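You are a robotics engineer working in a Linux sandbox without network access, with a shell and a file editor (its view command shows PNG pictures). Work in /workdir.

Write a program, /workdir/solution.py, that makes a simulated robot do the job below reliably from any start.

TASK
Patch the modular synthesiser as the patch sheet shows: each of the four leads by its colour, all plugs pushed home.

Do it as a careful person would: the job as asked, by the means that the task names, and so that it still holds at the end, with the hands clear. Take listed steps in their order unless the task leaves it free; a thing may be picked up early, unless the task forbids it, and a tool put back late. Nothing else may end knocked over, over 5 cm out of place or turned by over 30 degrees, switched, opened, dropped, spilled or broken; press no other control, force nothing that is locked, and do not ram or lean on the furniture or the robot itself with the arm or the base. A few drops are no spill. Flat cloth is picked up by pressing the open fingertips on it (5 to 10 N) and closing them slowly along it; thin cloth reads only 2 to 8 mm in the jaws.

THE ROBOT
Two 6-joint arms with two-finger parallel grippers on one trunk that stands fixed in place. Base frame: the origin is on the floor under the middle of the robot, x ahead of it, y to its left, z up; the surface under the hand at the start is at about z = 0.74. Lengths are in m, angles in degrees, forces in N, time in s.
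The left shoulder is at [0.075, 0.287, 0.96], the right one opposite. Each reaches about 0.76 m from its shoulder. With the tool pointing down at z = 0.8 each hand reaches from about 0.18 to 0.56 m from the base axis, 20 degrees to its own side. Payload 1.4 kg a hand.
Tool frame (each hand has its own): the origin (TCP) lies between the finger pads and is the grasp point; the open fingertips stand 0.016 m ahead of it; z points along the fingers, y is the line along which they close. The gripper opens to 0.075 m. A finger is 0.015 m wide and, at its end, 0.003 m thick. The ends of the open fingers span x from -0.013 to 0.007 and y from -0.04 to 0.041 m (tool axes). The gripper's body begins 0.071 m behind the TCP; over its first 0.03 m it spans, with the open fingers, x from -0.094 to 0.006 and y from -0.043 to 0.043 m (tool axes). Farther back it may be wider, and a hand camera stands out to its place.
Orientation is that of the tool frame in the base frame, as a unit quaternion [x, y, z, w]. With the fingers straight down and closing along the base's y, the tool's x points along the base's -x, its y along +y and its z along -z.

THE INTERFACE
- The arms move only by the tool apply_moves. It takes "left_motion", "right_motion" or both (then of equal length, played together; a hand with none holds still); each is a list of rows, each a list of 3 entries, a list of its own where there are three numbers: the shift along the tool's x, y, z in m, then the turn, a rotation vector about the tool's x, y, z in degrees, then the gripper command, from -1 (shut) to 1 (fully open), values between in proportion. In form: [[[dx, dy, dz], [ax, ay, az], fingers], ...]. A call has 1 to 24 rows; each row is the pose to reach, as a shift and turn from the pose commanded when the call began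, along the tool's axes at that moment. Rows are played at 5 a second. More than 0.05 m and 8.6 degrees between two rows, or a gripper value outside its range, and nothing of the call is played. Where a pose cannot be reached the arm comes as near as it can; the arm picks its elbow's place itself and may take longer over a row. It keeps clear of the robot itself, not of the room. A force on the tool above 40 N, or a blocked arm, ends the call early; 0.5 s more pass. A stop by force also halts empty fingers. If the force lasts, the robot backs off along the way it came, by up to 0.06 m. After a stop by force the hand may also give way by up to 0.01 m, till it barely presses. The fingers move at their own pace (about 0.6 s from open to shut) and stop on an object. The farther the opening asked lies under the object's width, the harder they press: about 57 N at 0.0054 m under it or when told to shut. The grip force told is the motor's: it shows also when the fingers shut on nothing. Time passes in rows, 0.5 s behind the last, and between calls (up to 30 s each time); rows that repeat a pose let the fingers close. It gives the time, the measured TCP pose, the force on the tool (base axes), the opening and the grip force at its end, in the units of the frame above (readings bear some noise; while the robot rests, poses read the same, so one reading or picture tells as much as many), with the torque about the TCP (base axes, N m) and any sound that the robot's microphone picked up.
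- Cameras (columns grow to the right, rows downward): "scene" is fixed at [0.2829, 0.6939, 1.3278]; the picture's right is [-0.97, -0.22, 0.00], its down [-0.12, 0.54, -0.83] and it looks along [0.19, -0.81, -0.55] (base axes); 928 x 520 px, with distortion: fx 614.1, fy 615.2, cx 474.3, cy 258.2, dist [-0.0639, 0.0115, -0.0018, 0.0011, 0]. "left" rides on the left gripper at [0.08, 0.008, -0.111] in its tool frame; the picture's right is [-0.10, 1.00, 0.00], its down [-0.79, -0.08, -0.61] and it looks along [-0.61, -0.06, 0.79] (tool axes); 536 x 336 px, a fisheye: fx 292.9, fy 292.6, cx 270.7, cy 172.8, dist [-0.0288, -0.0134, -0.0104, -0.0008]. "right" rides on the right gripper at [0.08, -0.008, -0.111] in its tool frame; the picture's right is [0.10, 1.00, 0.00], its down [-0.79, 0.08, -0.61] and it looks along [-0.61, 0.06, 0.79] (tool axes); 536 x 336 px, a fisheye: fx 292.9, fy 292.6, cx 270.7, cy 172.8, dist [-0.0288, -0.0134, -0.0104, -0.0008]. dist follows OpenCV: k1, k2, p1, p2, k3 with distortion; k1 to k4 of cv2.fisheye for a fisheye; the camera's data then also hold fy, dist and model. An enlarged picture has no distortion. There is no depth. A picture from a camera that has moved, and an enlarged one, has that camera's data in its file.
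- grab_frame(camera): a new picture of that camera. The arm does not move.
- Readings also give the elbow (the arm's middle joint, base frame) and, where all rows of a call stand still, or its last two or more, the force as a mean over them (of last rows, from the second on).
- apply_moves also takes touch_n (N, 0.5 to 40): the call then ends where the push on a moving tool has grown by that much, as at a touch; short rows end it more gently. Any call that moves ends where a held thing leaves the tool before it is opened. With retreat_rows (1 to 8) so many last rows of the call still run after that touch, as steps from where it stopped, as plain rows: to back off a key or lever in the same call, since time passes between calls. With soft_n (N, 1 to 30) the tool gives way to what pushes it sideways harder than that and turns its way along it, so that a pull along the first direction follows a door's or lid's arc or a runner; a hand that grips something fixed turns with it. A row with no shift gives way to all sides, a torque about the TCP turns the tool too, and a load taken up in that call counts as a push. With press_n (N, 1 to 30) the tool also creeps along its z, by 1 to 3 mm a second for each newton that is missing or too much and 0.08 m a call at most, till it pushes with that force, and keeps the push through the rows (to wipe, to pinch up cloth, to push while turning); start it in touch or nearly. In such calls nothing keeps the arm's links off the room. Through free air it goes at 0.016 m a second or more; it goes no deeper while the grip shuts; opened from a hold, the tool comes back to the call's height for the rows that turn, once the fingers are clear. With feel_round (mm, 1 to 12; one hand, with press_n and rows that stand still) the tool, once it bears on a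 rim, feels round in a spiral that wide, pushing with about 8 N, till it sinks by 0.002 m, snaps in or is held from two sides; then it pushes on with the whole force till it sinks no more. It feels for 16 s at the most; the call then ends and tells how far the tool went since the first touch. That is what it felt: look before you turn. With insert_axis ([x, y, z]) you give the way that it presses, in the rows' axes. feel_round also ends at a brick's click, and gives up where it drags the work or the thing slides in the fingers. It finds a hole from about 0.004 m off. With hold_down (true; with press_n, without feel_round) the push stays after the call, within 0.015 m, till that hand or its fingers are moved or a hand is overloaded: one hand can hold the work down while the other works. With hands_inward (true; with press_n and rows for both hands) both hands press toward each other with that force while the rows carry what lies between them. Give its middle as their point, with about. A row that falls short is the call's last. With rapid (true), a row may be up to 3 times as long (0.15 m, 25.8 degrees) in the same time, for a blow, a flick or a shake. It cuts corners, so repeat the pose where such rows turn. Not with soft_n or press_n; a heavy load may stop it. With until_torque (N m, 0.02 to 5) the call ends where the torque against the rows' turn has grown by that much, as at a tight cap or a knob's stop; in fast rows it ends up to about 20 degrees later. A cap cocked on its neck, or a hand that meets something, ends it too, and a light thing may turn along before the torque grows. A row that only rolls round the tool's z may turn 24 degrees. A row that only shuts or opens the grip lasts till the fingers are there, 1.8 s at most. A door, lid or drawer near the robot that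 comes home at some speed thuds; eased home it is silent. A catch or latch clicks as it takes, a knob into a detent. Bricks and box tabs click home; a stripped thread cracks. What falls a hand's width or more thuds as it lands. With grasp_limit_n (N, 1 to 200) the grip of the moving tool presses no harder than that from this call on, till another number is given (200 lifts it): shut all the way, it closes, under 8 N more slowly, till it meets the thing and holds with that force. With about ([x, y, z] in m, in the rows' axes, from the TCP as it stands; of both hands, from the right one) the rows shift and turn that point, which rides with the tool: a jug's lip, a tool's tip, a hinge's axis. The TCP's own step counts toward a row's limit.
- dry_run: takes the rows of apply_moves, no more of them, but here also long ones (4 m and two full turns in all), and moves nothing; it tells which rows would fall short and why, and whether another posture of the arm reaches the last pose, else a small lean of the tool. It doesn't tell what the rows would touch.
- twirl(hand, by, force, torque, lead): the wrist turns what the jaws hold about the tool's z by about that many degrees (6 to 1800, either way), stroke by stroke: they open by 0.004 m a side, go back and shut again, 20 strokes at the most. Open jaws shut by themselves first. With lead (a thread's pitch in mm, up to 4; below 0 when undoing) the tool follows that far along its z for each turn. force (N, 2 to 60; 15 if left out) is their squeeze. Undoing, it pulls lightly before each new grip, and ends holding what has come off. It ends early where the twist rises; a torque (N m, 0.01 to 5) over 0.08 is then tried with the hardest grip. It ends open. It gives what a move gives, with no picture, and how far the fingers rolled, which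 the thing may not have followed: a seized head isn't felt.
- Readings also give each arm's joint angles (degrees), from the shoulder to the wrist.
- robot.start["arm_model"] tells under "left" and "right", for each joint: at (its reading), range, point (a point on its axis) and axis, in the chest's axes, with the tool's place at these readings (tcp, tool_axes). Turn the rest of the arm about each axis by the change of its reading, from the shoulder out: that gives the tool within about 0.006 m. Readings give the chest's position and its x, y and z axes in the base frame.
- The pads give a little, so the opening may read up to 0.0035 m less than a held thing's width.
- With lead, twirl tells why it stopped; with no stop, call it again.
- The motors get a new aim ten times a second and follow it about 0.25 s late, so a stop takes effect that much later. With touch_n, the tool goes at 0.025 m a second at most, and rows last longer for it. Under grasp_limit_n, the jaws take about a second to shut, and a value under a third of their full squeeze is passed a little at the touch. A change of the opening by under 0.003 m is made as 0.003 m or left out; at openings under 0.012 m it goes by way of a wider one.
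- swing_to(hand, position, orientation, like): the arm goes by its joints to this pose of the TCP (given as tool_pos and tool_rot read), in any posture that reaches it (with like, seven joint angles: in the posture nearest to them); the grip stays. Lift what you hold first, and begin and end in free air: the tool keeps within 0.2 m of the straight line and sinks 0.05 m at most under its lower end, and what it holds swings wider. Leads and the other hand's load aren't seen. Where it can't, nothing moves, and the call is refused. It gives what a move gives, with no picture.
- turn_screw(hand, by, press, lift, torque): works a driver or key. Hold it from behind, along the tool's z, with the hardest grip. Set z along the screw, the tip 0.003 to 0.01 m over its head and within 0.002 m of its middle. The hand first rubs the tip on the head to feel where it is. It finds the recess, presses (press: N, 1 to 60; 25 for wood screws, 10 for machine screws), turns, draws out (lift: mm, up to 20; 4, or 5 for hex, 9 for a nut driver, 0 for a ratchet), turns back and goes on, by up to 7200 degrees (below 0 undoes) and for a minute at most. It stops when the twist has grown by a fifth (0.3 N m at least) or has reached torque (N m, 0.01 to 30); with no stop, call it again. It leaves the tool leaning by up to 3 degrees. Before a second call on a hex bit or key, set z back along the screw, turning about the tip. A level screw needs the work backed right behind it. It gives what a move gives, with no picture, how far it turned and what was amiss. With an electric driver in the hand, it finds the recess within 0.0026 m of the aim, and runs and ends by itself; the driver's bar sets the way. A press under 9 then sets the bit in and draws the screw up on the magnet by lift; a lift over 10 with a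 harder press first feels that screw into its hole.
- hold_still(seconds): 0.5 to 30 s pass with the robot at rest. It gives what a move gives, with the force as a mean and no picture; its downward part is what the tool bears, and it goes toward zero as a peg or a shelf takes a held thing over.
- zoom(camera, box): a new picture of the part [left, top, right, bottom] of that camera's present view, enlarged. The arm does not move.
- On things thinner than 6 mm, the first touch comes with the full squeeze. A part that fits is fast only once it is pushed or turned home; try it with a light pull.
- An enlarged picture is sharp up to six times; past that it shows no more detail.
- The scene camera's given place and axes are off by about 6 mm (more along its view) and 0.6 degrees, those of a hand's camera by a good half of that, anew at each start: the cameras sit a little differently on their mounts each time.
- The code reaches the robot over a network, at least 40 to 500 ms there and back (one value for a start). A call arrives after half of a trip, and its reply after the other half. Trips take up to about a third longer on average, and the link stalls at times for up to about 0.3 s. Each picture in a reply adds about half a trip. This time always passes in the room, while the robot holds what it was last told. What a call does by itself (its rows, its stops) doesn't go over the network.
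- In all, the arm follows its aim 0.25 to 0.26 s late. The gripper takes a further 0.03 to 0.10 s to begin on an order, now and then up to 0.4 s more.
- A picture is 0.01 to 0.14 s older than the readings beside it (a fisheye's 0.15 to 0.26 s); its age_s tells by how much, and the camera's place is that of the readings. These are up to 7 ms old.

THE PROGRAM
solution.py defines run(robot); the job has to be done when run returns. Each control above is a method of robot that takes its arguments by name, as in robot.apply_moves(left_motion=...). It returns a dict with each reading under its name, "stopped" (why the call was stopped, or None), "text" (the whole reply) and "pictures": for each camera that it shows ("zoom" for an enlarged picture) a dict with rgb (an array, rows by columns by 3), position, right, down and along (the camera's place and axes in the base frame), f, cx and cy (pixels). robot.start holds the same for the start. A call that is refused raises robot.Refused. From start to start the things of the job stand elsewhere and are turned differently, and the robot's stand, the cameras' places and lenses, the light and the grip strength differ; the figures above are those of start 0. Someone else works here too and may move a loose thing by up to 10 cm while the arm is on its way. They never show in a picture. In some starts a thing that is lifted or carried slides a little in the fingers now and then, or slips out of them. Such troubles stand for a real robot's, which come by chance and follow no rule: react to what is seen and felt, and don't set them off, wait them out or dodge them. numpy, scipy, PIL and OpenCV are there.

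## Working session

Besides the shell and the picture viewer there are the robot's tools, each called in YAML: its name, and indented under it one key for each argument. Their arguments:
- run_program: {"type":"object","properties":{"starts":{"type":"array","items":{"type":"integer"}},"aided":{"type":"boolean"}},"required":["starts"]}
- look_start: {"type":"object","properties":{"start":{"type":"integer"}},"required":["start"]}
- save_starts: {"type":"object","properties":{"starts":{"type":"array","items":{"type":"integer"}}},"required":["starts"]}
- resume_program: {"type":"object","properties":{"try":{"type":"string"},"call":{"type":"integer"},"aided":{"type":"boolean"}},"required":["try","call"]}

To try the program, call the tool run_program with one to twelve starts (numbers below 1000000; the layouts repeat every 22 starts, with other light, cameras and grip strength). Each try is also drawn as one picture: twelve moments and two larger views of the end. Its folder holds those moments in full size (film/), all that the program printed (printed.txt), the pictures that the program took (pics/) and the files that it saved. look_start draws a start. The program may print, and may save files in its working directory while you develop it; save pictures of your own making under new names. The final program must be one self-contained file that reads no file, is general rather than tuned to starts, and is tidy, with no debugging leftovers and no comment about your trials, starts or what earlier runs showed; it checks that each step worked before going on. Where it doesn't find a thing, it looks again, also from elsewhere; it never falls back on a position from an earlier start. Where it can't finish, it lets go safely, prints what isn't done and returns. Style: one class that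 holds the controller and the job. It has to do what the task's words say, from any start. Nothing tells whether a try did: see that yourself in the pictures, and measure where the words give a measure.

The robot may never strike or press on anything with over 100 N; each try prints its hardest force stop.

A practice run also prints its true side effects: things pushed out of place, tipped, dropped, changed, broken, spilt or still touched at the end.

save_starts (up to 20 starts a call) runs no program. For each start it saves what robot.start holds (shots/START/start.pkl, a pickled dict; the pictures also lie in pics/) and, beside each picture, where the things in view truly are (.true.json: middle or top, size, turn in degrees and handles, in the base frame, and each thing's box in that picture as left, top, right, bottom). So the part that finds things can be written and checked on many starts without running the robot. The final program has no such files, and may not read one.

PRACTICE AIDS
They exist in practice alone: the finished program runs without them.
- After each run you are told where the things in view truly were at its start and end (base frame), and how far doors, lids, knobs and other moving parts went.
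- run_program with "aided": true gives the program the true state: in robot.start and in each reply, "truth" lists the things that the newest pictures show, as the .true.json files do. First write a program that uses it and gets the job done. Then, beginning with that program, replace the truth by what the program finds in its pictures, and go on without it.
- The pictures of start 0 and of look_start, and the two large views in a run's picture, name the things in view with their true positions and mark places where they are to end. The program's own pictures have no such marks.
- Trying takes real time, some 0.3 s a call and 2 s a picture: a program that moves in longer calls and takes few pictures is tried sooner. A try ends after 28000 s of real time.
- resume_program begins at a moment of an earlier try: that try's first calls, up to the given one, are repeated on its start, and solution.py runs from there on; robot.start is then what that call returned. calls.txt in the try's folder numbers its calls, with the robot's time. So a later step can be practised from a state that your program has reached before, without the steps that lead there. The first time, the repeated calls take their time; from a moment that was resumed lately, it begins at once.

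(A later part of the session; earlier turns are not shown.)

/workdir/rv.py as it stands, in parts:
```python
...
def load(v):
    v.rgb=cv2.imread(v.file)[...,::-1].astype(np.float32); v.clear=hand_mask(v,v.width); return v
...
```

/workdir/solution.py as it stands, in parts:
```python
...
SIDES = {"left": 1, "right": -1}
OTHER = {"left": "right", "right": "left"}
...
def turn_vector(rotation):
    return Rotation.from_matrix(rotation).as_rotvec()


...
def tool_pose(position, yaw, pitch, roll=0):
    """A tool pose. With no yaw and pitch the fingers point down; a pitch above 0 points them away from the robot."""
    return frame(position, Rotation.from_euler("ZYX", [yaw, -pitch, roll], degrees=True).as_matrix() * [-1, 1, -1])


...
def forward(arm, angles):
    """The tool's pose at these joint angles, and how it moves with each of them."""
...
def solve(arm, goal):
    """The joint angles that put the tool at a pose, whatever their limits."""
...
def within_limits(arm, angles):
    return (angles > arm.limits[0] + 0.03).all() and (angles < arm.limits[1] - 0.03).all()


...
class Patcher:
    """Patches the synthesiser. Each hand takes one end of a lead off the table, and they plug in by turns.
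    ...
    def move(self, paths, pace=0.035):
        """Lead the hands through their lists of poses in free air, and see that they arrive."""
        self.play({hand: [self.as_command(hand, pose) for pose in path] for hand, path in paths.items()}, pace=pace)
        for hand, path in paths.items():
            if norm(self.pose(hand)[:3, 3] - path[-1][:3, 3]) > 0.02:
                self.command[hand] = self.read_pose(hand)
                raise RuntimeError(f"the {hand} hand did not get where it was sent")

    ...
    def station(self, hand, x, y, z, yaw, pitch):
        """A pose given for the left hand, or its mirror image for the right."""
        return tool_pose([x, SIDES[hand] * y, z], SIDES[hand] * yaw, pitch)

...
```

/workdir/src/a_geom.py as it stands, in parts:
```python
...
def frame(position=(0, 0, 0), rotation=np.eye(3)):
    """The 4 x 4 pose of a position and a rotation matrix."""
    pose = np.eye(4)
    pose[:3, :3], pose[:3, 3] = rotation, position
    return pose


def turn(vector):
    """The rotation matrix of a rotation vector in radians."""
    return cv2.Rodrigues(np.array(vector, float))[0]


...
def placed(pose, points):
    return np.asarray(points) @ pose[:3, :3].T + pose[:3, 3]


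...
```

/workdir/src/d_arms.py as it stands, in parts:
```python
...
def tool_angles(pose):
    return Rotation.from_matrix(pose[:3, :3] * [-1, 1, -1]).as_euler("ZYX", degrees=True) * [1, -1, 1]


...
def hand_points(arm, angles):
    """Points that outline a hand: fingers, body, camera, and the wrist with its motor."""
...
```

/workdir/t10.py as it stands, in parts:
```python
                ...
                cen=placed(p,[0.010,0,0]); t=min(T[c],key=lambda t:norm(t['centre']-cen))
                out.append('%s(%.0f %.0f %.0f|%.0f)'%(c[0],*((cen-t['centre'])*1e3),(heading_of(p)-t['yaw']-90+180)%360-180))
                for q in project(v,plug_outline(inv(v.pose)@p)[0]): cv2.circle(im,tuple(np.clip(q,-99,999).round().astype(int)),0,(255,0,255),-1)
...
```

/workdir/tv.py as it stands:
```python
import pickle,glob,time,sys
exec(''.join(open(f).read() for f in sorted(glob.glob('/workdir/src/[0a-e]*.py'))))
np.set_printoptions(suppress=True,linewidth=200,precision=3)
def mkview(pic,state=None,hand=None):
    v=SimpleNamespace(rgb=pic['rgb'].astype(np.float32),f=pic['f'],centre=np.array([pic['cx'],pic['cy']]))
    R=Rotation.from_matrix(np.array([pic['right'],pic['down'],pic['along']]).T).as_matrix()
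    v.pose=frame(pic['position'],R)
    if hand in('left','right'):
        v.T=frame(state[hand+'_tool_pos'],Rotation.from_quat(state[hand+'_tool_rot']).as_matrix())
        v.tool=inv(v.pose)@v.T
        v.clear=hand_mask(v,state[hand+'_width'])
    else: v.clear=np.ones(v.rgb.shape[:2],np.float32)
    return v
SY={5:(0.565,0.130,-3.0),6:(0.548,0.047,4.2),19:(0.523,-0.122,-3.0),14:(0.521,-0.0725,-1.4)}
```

View /workdir/view/m.png

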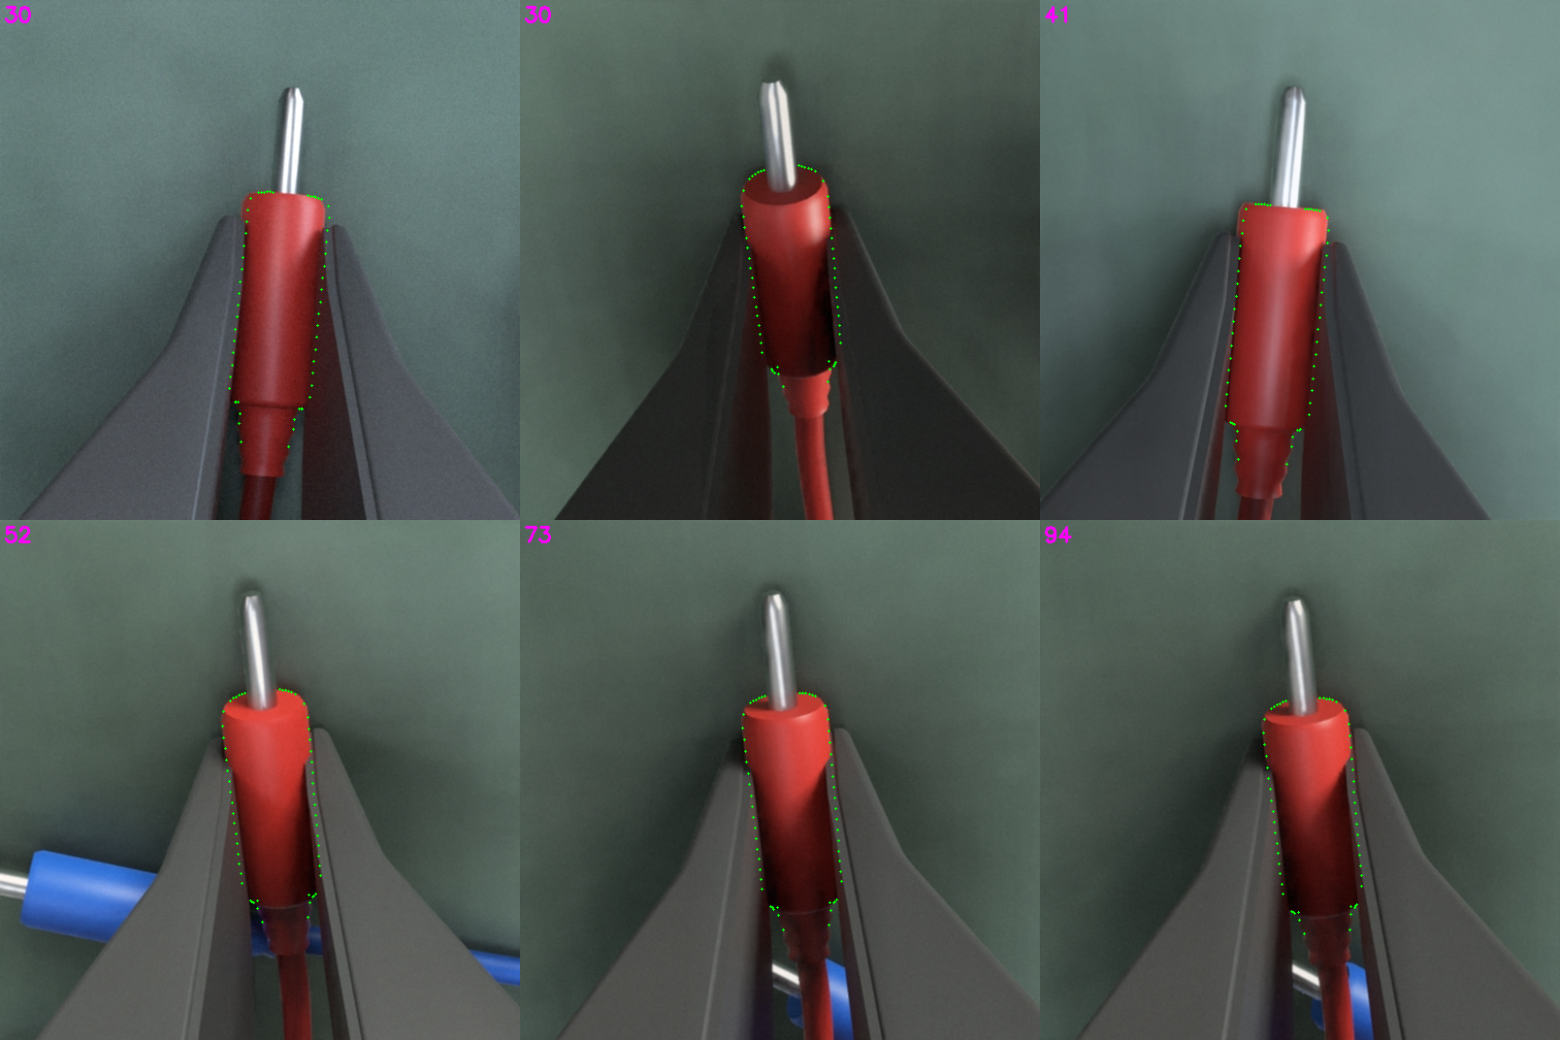

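View /workdir/runs/010_start5/film.png

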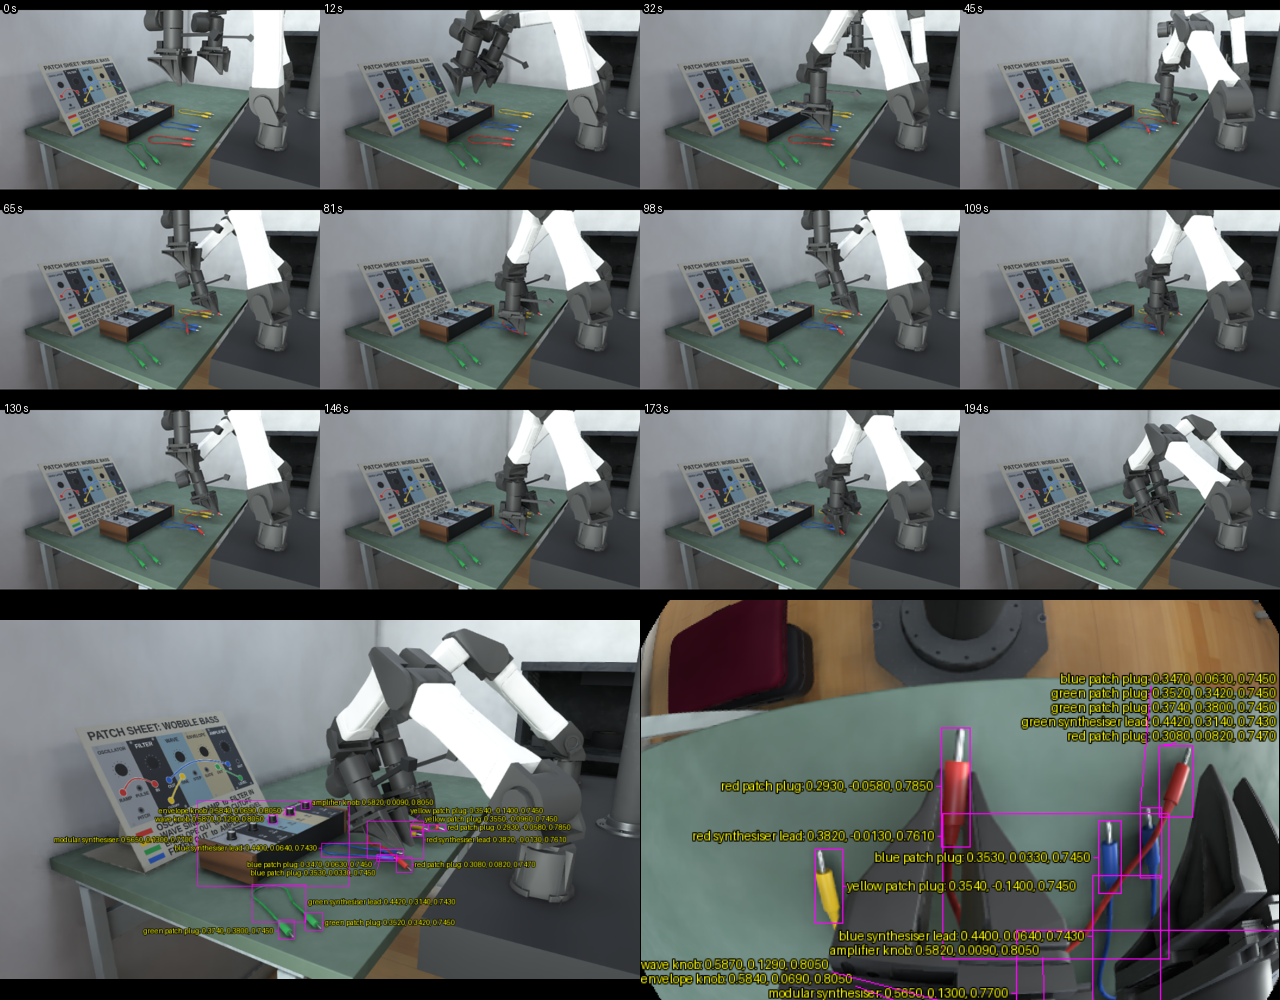

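```bash
cd /workdir && cat src/[0a-e]_*.py > solution.py && cat >> solution.py <<'E'

def run(robot):
    import pickle
    P=Patcher(robot); rng=np.random.default_rng(int(abs(robot.start['left_tool_pos'][0])*1e4)); out=[]
    P.move({h:[P.station(h,0.33,0.25,0.95,0,0)] for h in SIDES})
    def ok(h,p):
        a=solve(P.arms[h],p); return norm(forward(P.arms[h],a)[0]-p)<1e-3 and within_limits(P.arms[h],a)
    def rnd(h,y):
        k=rng.integers(4)
        if k==0: return [rng.uniform(.25,.42),y,rng.uniform(.76,.8),rng.uniform(-70,70),rng.uniform(-10,10)]
        if k==1: return [rng.uniform(.24,.32),y,rng.uniform(.76,.8),rng.uniform(-30,30),rng.uniform(-38,-20)]
        if k==2: return [rng.uniform(.4,.55),y,rng.uniform(.82,.87),-SIDES[h]*rng.uniform(-10,35),rng.uniform(45,60)]
        return [rng.uniform(.3,.42),y,rng.uniform(.85,1.0),rng.uniform(-20,20),rng.uniform(0,30)]
    while len(out)<160:
        a=['left','right'][rng.integers(2)]; b=OTHER[a]; y=rng.uniform(-.15,.15)
        A=rnd(a,y); B=rnd(b,y)
        if rng.random()<0.5: B[0]=A[0]+rng.uniform(-.08,.08)
        pa=tool_pose(A[:3],*A[3:]); pb=[tool_pose([B[0],y+SIDES[b]*d,B[2]],*B[3:]) for d in np.linspace(0.27,0.04,24)]
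        if not(ok(a,pa) and ok(b,pb[0]) and ok(b,pb[-1])): continue
        m={}
        for h,way in((a,[pa]*24),(b,pb)):
            steps=inv(P.command[h])@np.array(way)
            m[h+'_motion']=[[s[:3,3].tolist(),np.degrees(turn_vector(s[:3,:3])).tolist(),-0.7] for s in steps]
        try: t=robot.dry_run(**m)['text']
        except robot.Refused as e: t='REF '+str(e)
        out.append((a,pa,pb,t))
    pickle.dump((P.arms,out),open('dry.pkl','wb'))
    for o in out[:4]: print(o[3][:500])
E
```

```text
(no output)
```

run_program:
  starts: [3]
  aided: true

```text
start 3: the program ran to its end; ended at 41 s after 161 calls; force stops 0; side effects: none; picture: runs/011_start3/film.png
truly, at the start (base frame, m): red synthesiser lead middle [0.376, 0.058, 0.743]; red patch plug middle [0.305, 0.12, 0.745], turned -118.0 degrees; red patch plug middle [0.284, 0.081, 0.745], turned -118.0 degrees; yellow synthesiser lead middle [0.483, -0.211, 0.743]; yellow patch plug middle [0.389, -0.222, 0.745], turned -69.0 degrees; yellow patch plug middle [0.405, -0.263, 0.745], turned -69.0 degrees; green synthesiser lead middle [0.361, 0.276, 0.743]; green patch plug middle [0.268, 0.268, 0.745], turned -71.0 degrees; green patch plug middle [0.282, 0.226, 0.745], turned -71.0 degrees; blue synthesiser lead middle [0.476, -0.046, 0.743]; blue patch plug middle [0.386, -0.073, 0.745], turned -60.0 degrees; blue patch plug middle [0.408, -0.111, 0.745], turned -60.0 degrees; oscillator knob middle [0.565, 0.096, 0.805], turned to 0.0 degrees (shut -135.0, open 135.0); filter knob middle [0.562, 0.036, 0.805], turned to 0.0 degrees (shut -135.0, open 135.0); wave knob middle [0.559, -0.023, 0.805], turned to 0.0 degrees (shut -135.0, open 135.0); modular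 synthesiser middle [0.537, -0.022, 0.77], turned -93.0 degrees
truly, at the end (base frame, m): red synthesiser lead middle [0.376, 0.058, 0.743]; red patch plug middle [0.305, 0.12, 0.745], turned -118.0 degrees; red patch plug middle [0.284, 0.081, 0.745], turned -118.0 degrees; yellow synthesiser lead middle [0.483, -0.211, 0.743]; yellow patch plug middle [0.389, -0.222, 0.745], turned -69.0 degrees; yellow patch plug middle [0.405, -0.263, 0.745], turned -69.0 degrees; green synthesiser lead middle [0.361, 0.276, 0.743]; green patch plug middle [0.268, 0.268, 0.745], turned -71.0 degrees; green patch plug middle [0.282, 0.226, 0.745], turned -71.0 degrees; blue synthesiser lead middle [0.476, -0.046, 0.743]; blue patch plug middle [0.386, -0.073, 0.745], turned -60.0 degrees; blue patch plug middle [0.408, -0.111, 0.745], turned -60.0 degrees; amplifier knob middle [0.554, -0.143, 0.805], turned to 0.0 degrees (shut -135.0, open 135.0); oscillator knob middle [0.565, 0.096, 0.805], turned to 0.0 degrees (shut -135.0, open 135.0); envelope knob middle [0.556, -0.083, 0.805], turned to 0.0 degrees (shut -135.0, open 135.0); filter knob middle [0.562, 0.036, 0.805], turned to 0.0 degrees (shut -135.0, open 135.0)
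truly, parts that move: oscillator knob turns from -135 (shut) to 135 (open) degrees: 0 at the start, 0 to 0 on the way, 0 at the end; filter knob turns from -135 (shut) to 135 (open) degrees: 0 at the start, 0 to 0 on the way, 0 at the end; wave knob turns from -135 (shut) to 135 (open) degrees: 0 at the start, 0 to 0 on the way, 0 at the end; amplifier knob turns from -135 (shut) to 135 (open) degrees: 0 at the start, 0 to 0 on the way, 0 at the end; envelope knob turns from -135 (shut) to 135 (open) degrees: 0 at the start, 0 to 0 on the way, 0 at the end
right hand would fall short: row 1, 2, 3, 4, 5, 6, 7, 8, 9, 10, 11, 12, 13, 14, 15, 16, 17, 18, 19, 20, 21, 22, 23, 24 (row 1: the arm would meet the robot's body; short by 0.017 m and 5.0 degrees; no clear posture reaches the last pose from here; it does with the tool turned by [-7.0, 10.0, -8.0] degrees about the base axes)
right hand would fall short: row 20, 21, 22, 23, 24 (row 20: the arm would meet the other arm; short by 0.008 m and 0.0 degrees; another posture of the arm reaches the last pose)
left hand would fall short: row 24 (row 24: the arm would meet the other arm; short by 0.008 m and 0.0 degrees; another posture of the arm reaches the last pose)
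every row is in reach
```

```bash
cd /workdir && cat > t18.py <<'E'
exec(open('tv.py').read())
import re
np.set_printoptions(precision=0)
arms,out=pickle.load(open(glob.glob('runs/011*/dry.pkl')[0],'rb'))
def P6(p): return np.r_[p[:3,3]*1e3,tool_angles(p)[:2]]
def joints(arm,angles):
    pose, points, axes = np.eye(4), [], []
    for point, axis, angle in zip(arm.points, arm.axes, angles - arm.at):
        points.append(placed(pose, point)); axes.append(pose[:3, :3] @ axis)
        rotation = turn(axis * angle); pose = pose @ frame(point - rotation @ point, rotation)
    return pose@arm.tool,np.array(points),np.array(axes)
def parts(h,p):
    T,P,A=joints(arms[h],solve(arms[h],p)); w=placed(T,[-0.044,0,-0.166])
    L=lambda a,b:np.linspace(a,b,12)
    return dict(upper=L(P[1],P[2]),fore=L(P[2],P[3]),l4=L(P[3],P[4]-0.02*A[4]),cyl=L(w,placed(T,[-0.044,0,-0.09])),fing=L(placed(T,[-0.044,0,-0.06]),placed(T,[0,0,0.01])),cam=L(placed(T,[0.08,0,-0.111]),placed(T,[0.07,0,-0.111])))
rows=[]
for a,pa,pb,t in out:
    b=OTHER[a]
    if 'body' in t: print('BODY',a,P6(pa),P6(pb[0]),P6(pb[-1]),[l[:5]+l[l.find('('):][:60] for l in t.split('\n')]); continue
    m=re.search(r"row (\d+): the arm would meet the other arm; short by ([\d.]+)",t)
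    if not m:
        if 'every' not in t: print(t[:200])
        k=23;hit=False
    else: k=int(m[1])-1;hit=True
    q=pb[k].copy()
    if hit and k>0: q[1,3]+=SIDES[b]*float(m[2])
    A,B=parts(a,pa),parts(b,q)
    D={(i,j):norm(A[i][:,None]-B[j],axis=2).min() for i in A for j in B}
    HA,HB=(hand_points(arms[h],solve(arms[h],p)) for h,p in((a,pa),(b,q)))
    best=sorted(D,key=D.get)[:3]
    rows.append((hit,k,a,P6(pa),P6(q),abs(q[1,3]-pa[1,3]),norm(HA[:,None]-HB,axis=2).min(),[(i+'-'+j,round(D[i,j]*1e3)) for i,j in best]))
for r in sorted(rows,key=lambda r:(-r[0],-r[5]))[:100]: print(r[0],r[1],r[2][0],r[3],r[4],'%.0f %.0f'%(r[5]*1e3,r[6]*1e3),*['%s%d'%x for x in r[7]])
E
python t18.py
```

```text
BODY left [328. 148. 959.   3.   9.] [ 283. -122.  843.    4.   52.] [283. 108. 843.   4.  52.] ["right(row 1: the arm would meet the robot's body; short by 0.017 "]
BODY left [305. -61. 781.  42.   7.] [ 234. -331.  833.   32.   56.] [ 234. -101.  833.   32.   56.] ["right(row 1: the arm would meet the robot's body; short by 0.03 m"]
BODY left [348.  24. 941.  -5.   9.] [ 301. -246.  856.   17.   49.] [301. -16. 856.  17.  49.] ["right(row 2: the arm would meet the robot's body; short by 0.008 "]
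BODY right [254.  -6. 798.  14. -35.] [304. 264. 836. -30.  54.] [304.  34. 836. -30.  54.] ["left (row 1: the arm would meet the robot's body; short by 0.006 "]
BODY right [ 261. -116.  776.    8.  -31.] [232. 154. 865. -19.  46.] [232. -76. 865. -19.  46.] ["left (row 1: the arm would meet the robot's body; short by 0.006 "]
BODY left [ 251. -142.  768.   10.    7.] [ 315. -412.  835.   -1.   58.] [ 315. -182.  835.   -1.   58.] ["right(row 1: the arm would meet the robot's body; short by 0.036 "]
BODY right [ 286. -122.  761.   28.  -29.] [256. 148. 830.  -1.  55.] [256. -82. 830.  -1.  55.] ["left (row 1: the arm would meet the robot's body; short by 0.031 "]
BODY right [242. 140. 764. -28. -32.] [234. 410. 850.  19.  12.] [234. 180. 850.  19.  12.] ["left (row 5: the arm would meet the robot's body; short by 0.009 "]
BODY right [ 260. -102.  790.   22.   -8.] [249. 168. 830.   8.  54.] [249. -62. 830.   8.  54.] ["left (row 1: the arm would meet the robot's body; short by 0.029 "]
BODY left [259.  32. 774.   1. -27.] [ 181. -238.  790.  -54.    1.] [181.  -8. 790. -54.   1.] ["right(row 1: the arm would meet the robot's body; short by 0.038 "]
BODY left [296. 141. 768.  55.   1.] [ 232. -129.  827.   33.   47.] [232. 101. 827.  33.  47.] ["right(row 1: the arm would meet the robot's body; short by 0.023 "]
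True 6 l [286.  -4. 800. -65.  -7.] [ 326. -218.  861.    6.   48.] 214 51 l4-fing145 l4-cyl149 fore-l4152
True 7 l [312. -18. 798. -61.  -5.] [ 318. -225.  872.   -2.   27.] 207 59 fore-l4136 l4-l4136 l4-fing142
True 8 l [283. -33. 792.   0.  -3.] [ 263. -230.  781.   49.   -4.] 197 35 l4-l4117 cyl-l4132 l4-cyl150
True 8 l [320. 130. 791. -53.  -5.] [387. -66. 863.   6.  29.] 196 46 fore-l4122 l4-l4122 l4-cyl139
True 9 l [289.  62. 769. -19. -22.] [ 349. -122.  778.   44.    6.] 184 21 l4-l487 fore-l489 cyl-l4117
True 9 l [378. -84. 796. -42.   8.] [ 248. -268.  786.   18.  -29.] 184 13 l4-l4111 l4-fore112 fing-l4114
True 10 l [368.  -3. 774. -32.  -4.] [ 465. -183.  821.   -1.   55.] 180 33 l4-l4132 fore-l4134 l4-cyl139
True 10 r [368.  21. 795.  62.  -5.] [403. 199. 851.   4.  58.] 178 23 l4-fing105 l4-cyl117 cyl-fing128
True 10 l [326.  58. 783. -32.  -6.] [ 284. -115.  762.   41.   -1.] 173 18 l4-l466 cyl-l473 fore-l4107
True 11 r [293. -63. 780.  19. -34.] [403. 109. 825.   1.  47.] 172 47 l4-fing113 l4-cyl132 cyl-fing132
True 11 r [356. 100. 922.  14.  23.] [328. 269. 796. -40.  -7.] 169 41 l4-fore107 l4-l4120 fing-l4122
True 11 l [243.  18. 761. -12. -32.] [ 421. -147.  858.    1.   56.] 165 72 fore-fing116 l4-fing116 fore-cyl116
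True 11 l [300. -74. 860.   9.  26.] [ 226. -239.  800.   15.   -4.] 165 44 l4-l4125 l4-fore127 cyl-l4136
True 12 r [ 288. -135.  791.   33.    2.] [363.  25. 851.   6.  56.] 160 19 l4-fing114 l4-cyl117 l4-l4130
True 12 r [309.  51. 921. -20.   4.] [327. 209. 764. -61.  -6.] 158 48 l4-fore110 fing-l4113 fing-cyl115
True 12 r [307.  -3. 967. -10.  17.] [312. 154. 795. -40.  -9.] 157 65 fing-fore120 fing-l4120 l4-fore121
True 12 r [ 252. -131.  773.    8.  -23.] [369.  26. 912. -19.  13.] 157 58 l4-fing115 fore-fing119 fore-cyl124
True 12 l [316.   5. 950.  -1.   5.] [ 343. -150.  931.   -0.   19.] 155 44 l4-l4115 cyl-l4132 l4-cyl144
True 13 r [257. -26. 780.  -9. -20.] [311. 126. 782. -25. -23.] 152 21 l4-l479 l4-cyl85 l4-fore102
True 13 r [348. 106. 790.  -2.  -1.] [414. 257. 833.   5.  50.] 151 10 l4-fing121 l4-cyl122 l4-l4143
True 13 r [336. 110. 785.   3.   9.] [387. 259. 939.   2.   9.] 149 25 l4-fing101 l4-cyl128 l4-cam147
True 13 r [ 299. -123.  790.   16.  -26.] [521.  26. 843. -24.  58.] 149 30 l4-fing110 l4-cyl117 fore-cyl141
True 13 l [319.  59. 790.  -9. -29.] [348. -90. 783.  -2.   5.] 149 30 l4-l489 fore-l491 cyl-l4108
True 13 l [248. -49. 775.  -4. -27.] [ 266. -197.  798.    9.  -37.] 148 18 fore-fore102 l4-fore102 fore-l4105
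True 13 r [364. 109. 784. -40.   8.] [381. 254. 889.  -2.   5.] 145 13 l4-fing111 l4-cyl114 cam-fing122
True 14 l [272.  -1. 766. -18.   5.] [ 209. -144.  783.   27.    6.] 143 22 l4-l479 cyl-l489 fore-l4101
True 14 r [471.  92. 846.  24.  58.] [336. 235. 762. -37.  -5.] 143 23 fing-l4123 cyl-l4127 l4-fore132
True 14 l [307.  92. 996.  12.  25.] [296. -50. 916.  -4.  16.] 142 14 cyl-l4102 fing-l4107 l4-l4112
True 14 l [ 473. -106.  868.    2.   60.] [ 306. -246.  762.    8.  -28.] 140 53 fing-l4113 fing-fore117 l4-fore117
True 14 r [313. -37. 947.  12.   2.] [369. 102. 903. -13.   7.] 139 11 l4-l483 l4-fore96 l4-cyl96
True 14 r [329. -28. 795. -12.   2.] [344. 108. 772.  42.   9.] 136 14 cam-cam67 l4-l4116 fing-cam119
True 15 r [351.  69. 869.  19.  10.] [280. 202. 770.   6.  -7.] 133 54 l4-fore111 l4-l4111 fing-l4125
True 15 r [345.   1. 771.  35.  -3.] [332. 133. 789.  30.  -9.] 132 21 l4-l490 l4-cyl101 fing-fing122
True 15 l [ 546. -150.  829.  -26.   52.] [ 273. -282.  765.   26.  -32.] 132 26 cyl-l4116 cyl-fore116 l4-fore118
True 15 r [ 285. -113.  794.   12.  -36.] [248.  17. 774.  11. -34.] 130 27 l4-fore102 l4-l4102 fore-fore102
True 15 r [466. -70. 851.   7.  54.] [392.  59. 798.  -1.   9.] 129 29 l4-l4122 l4-fore127 cyl-l4128
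True 15 r [395. -41. 777.  47.  -4.] [428.  88. 866. -25.  60.] 129 12 cyl-fing88 l4-fing90 fing-fing94
True 15 r [348. -87. 777. -25.   9.] [319.  39. 774.  13.  -8.] 126 18 cam-cam73 l4-l4106 l4-cyl120
True 15 l [398.  92. 964.  -8.  14.] [461. -33. 867.  13.  27.] 125 8 fing-l4110 cyl-l4111 fing-cyl128
True 15 l [290.  85. 777. -68.   7.] [226. -40. 772. -19. -35.] 125 7 cyl-cam121 fing-cyl121 fing-fing123
True 15 r [386. -70. 917.  14.  25.] [342.  55. 858.  14.  19.] 125 36 cyl-l4117 l4-l4124 fing-l4128
True 15 l [382.  99. 907.  19.  24.] [470. -26. 868.   3.  51.] 125 26 l4-l494 cyl-l4103 fing-l4128
True 15 r [501. -72. 855.   6.  52.] [280.  52. 779. -61.  -7.] 124 32 cyl-l4106 cam-cyl108 cam-l4108
True 15 r [254.  28. 787. -26. -36.] [279. 152. 799. -44.  -5.] 124 7 cam-cyl106 cam-l4114 fing-fing122
True 15 r [385.  39. 958.  20.  19.] [415. 163. 791.  18.   4.] 124 62 fing-cam122 fing-l4132 fing-fore132
True 15 l [ 355. -100.  790.  -16.    6.] [ 316. -223.  905.  -19.   15.] 123 50 fore-l4117 l4-l4117 l4-fing121
True 16 r [358. -85. 864.  17.  27.] [403.  38. 791. -67.   9.] 123 8 l4-fore100 l4-l4100 fing-fing105
True 16 l [ 376. -118.  901.   -2.   24.] [ 309. -239.  966.   11.    5.] 121 20 l4-cyl102 l4-fing111 l4-l4114
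True 16 l [334. -10. 875.  13.   4.] [ 390. -130.  868.    9.    2.] 120 26 l4-cyl119 cam-cam125 l4-l4125
True 16 l [389.  76. 769. -17.  -7.] [489. -43. 822.  30.  56.] 119 14 l4-fing108 cyl-fing114 fing-fing116
True 16 r [385.  35. 916.   9.  17.] [435. 153. 833.  10.  47.] 118 20 fing-l4105 cyl-l4105 fing-cyl108
True 16 l [325. 139. 792.  16.  10.] [301.  21. 910.  -5.   4.] 118 40 fore-l4103 l4-l4103 cam-fing113
True 16 l [253. -66. 787.  21.   5.] [ 415. -182.  844.   -1.   58.] 116 25 l4-cyl108 l4-l4111 fore-l4120
True 16 r [299.  63. 771.   6.  -3.] [513. 179. 869.   1.  59.] 116 4 l4-cyl81 l4-cam91 l4-l492
True 16 r [338.  12. 771. -24.  -3.] [477. 128. 847. -23.  58.] 116 21 l4-fing112 l4-cyl119 l4-l4160
True 16 r [251.  55. 766. -13. -37.] [323. 169. 782. -11. -26.] 114 5 l4-cyl90 l4-l492 l4-fing104
True 16 l [339. -39. 870.  -9.  25.] [ 462. -152.  869.   -2.   48.] 113 17 fing-cam109 l4-l4112 l4-cyl116
True 17 r [ 267. -139.  769.  -27.    4.] [296. -26. 860.  13.  16.] 113 19 cam-cam87 l4-fing105 l4-cyl107
True 17 r [411. -64. 918. -13.   4.] [432.  45. 856.  10.  56.] 109 13 cam-l465 cam-cyl80 fing-fing106
True 17 r [418.  67. 832.  18.  54.] [352. 176. 783. -19.   9.] 109 6 fing-fing104 fing-cyl107 l4-l4111
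True 17 l [299.  88. 792.  -5. -36.] [331. -20. 784. -40.  -3.] 108 16 cam-cam72 l4-l486 fore-l488
True 17 r [539. 111. 851.   0.  57.] [547. 218. 834.  -2.  57.] 107 17 l4-l489 l4-cyl102 fing-fing107
True 17 r [414. -90. 828.  -2.  58.] [349.  16. 891.  17.  28.] 106 12 l4-cyl74 l4-l482 cyl-cam89
True 17 l [ 310. -132.  768.  -42.    3.] [ 311. -238.  762.    5.  -29.] 106 5 fing-cyl89 cyl-cam89 fing-fing89
True 17 r [448. 121. 821.  32.  52.] [398. 225. 783. -20.   1.] 104 19 fing-fing89 fing-cyl94 fing-l4114
True 18 l [376. -16. 798. -11.   9.] [ 392. -119.  838.   12.   49.] 103 9 fing-fing97 cyl-fing102 l4-fing114
True 17 l [386.  11. 943.  16.   9.] [499. -92. 836.  -0.  46.] 103 13 fing-l495 cyl-l496 fing-cyl109
True 18 l [ 271. -111.  798.   30.    4.] [ 340. -213.  861.  -14.    1.] 102 34 l4-cam94 cam-cam97 cyl-cam106
True 18 l [308. 122. 862.  -2.  28.] [342.  21. 886.  18.  14.] 101 8 fing-fing104 l4-cyl110 cyl-cyl113
True 18 l [269. 116. 782.  17.  -3.] [305.  16. 790. -62.  -1.] 100 15 cam-cam62 cyl-cam67 l4-cam87
True 18 l [403.  76. 795. -45.   1.] [318. -24. 800. -62.   4.] 100 20 cyl-l482 l4-l486 cam-cam106
True 18 l [290.  57. 774.  62.  -6.] [320. -42. 768. -20.   9.] 99 11 cam-cam34 cam-cyl95 fing-fing104
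True 18 l [335.   7. 796.  17.  -1.] [489. -92. 842.  -2.  48.] 99 12 l4-l496 l4-cyl100 fore-l4101
True 18 r [ 298. -113.  785.  -14.  -25.] [329. -15. 774.  16.  -3.] 98 8 cam-cam79 fing-fing104 l4-l4118
True 18 l [ 442. -142.  854.  -30.   45.] [ 338. -240.  794.  -17.    5.] 98 13 fing-l4111 cyl-l4116 fing-fing128
True 18 l [251. 135. 796.   1. -35.] [314.  38. 762. -52.  -4.] 97 13 cam-cam65 fing-cam85 cyl-cam87
True 18 l [385. -87. 786.  43.   0.] [ 372. -183.  793.    6.  -28.] 96 11 cam-cam60 fing-fing97 l4-cyl119
True 18 l [319.   5. 782.  13. -29.] [311. -90. 774.  38.   2.] 95 3 cam-cyl76 l4-l481 cyl-l486
True 18 l [347.  12. 929. -15.   7.] [341. -83. 795.  -1. -27.] 95 44 fing-cam96 fing-fore114 cyl-fore115
True 18 r [258. -98. 766. -27.  -6.] [320.  -3. 939.  15.  26.] 95 45 l4-fing99 cam-cam124 cyl-fing125
True 18 l [520.   5. 848.  -7.  55.] [313. -90. 777.  11.   6.] 95 8 cyl-l477 l4-l481 cam-fing111
True 18 r [ 306. -105.  775.  -21.  -21.] [516. -10. 861.   0.  47.] 95 21 fore-l4119 l4-l4119 l4-fing121
True 18 r [381. -80. 762. -27.   0.] [320.  15. 786.  13.   8.] 95 15 cam-cyl77 cam-fing82 cam-cam82
True 18 r [ 518. -127.  833.    4.   56.] [443. -32. 798.  63.  -3.] 95 16 cyl-cam52 cam-cam86 fing-cam89
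True 18 l [245. 149. 776. -27. -32.] [320.  55. 834.  32.  50.] 94 7 cyl-fing50 l4-fing65 fing-fing66
True 18 l [349. 105. 885.   7.  13.] [259.  12. 776. -15. -34.] 93 37 cam-cam102 fing-l4113 fing-fore115
True 19 l [425.  -9. 827.  -8.  56.] [ 391. -102.  966.   -7.   13.] 93 21 cyl-fing111 fing-fing114 l4-fing124
True 19 l [263.  90. 795.  18.  -5.] [413.  -3. 882. -19.  18.] 93 25 l4-cam68 cyl-cam76 fore-cam100
True 19 r [245. 134. 795. -20. -31.] [389. 226. 924.  16.   9.] 92 23 l4-fing89 fore-cam123 l4-cam123
True 19 l [511.  -4. 868. -26.  46.] [ 466.  -96. 1000.   -5.   29.] 92 24 cyl-fing111 fing-fing113 l4-fing127
True 19 l [273. -18. 765.  -4. -33.] [ 290. -110.  781.  -55.    5.] 92 11 cam-cam38 fore-l484 l4-l484
True 19 l [301. -48. 851. -13.  28.] [ 362. -140.  897.    7.   29.] 92 18 fing-fing105 l4-cyl109 cyl-fing117
True 19 r [246.  17. 765.  -1. -36.] [400. 109. 994.  -2.  30.] 92 84 fore-fing84 l4-fing84 cyl-fing149
True 19 r [305.  23. 792.   1. -23.] [409. 114. 829. -15.  59.] 91 2 l4-fing89 cyl-fing94 fing-fing99
True 19 l [277.  83. 783.  15. -28.] [272.  -7. 770.  -9. -37.] 90 17 cam-cam88 fing-fing89 l4-l4108
True 19 l [298. 132. 774.  13. -22.] [440.  44. 830.  28.  48.] 88 27 l4-fing112 cyl-fing122 l4-cyl122
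True 19 l [442. 111. 868.  -8.  45.] [465.  25. 862.   9.  60.] 86 11 l4-l483 fing-fing87 cyl-l493
True 19 l [275. -84. 793.  25. -25.] [ 313. -170.  768.    1.  -26.] 86 26 cam-cam87 fing-fing95 l4-cyl126
True 19 r [280.  78. 772. -13. -31.] [386. 164. 956.  20.  26.] 86 65 l4-fing98 fore-fing103 cam-cam119
True 19 l [546. -54. 855. -18.  56.] [ 510. -140.  868.   -6.   50.] 86 10 fing-fing91 l4-l4100 cyl-fing100
```

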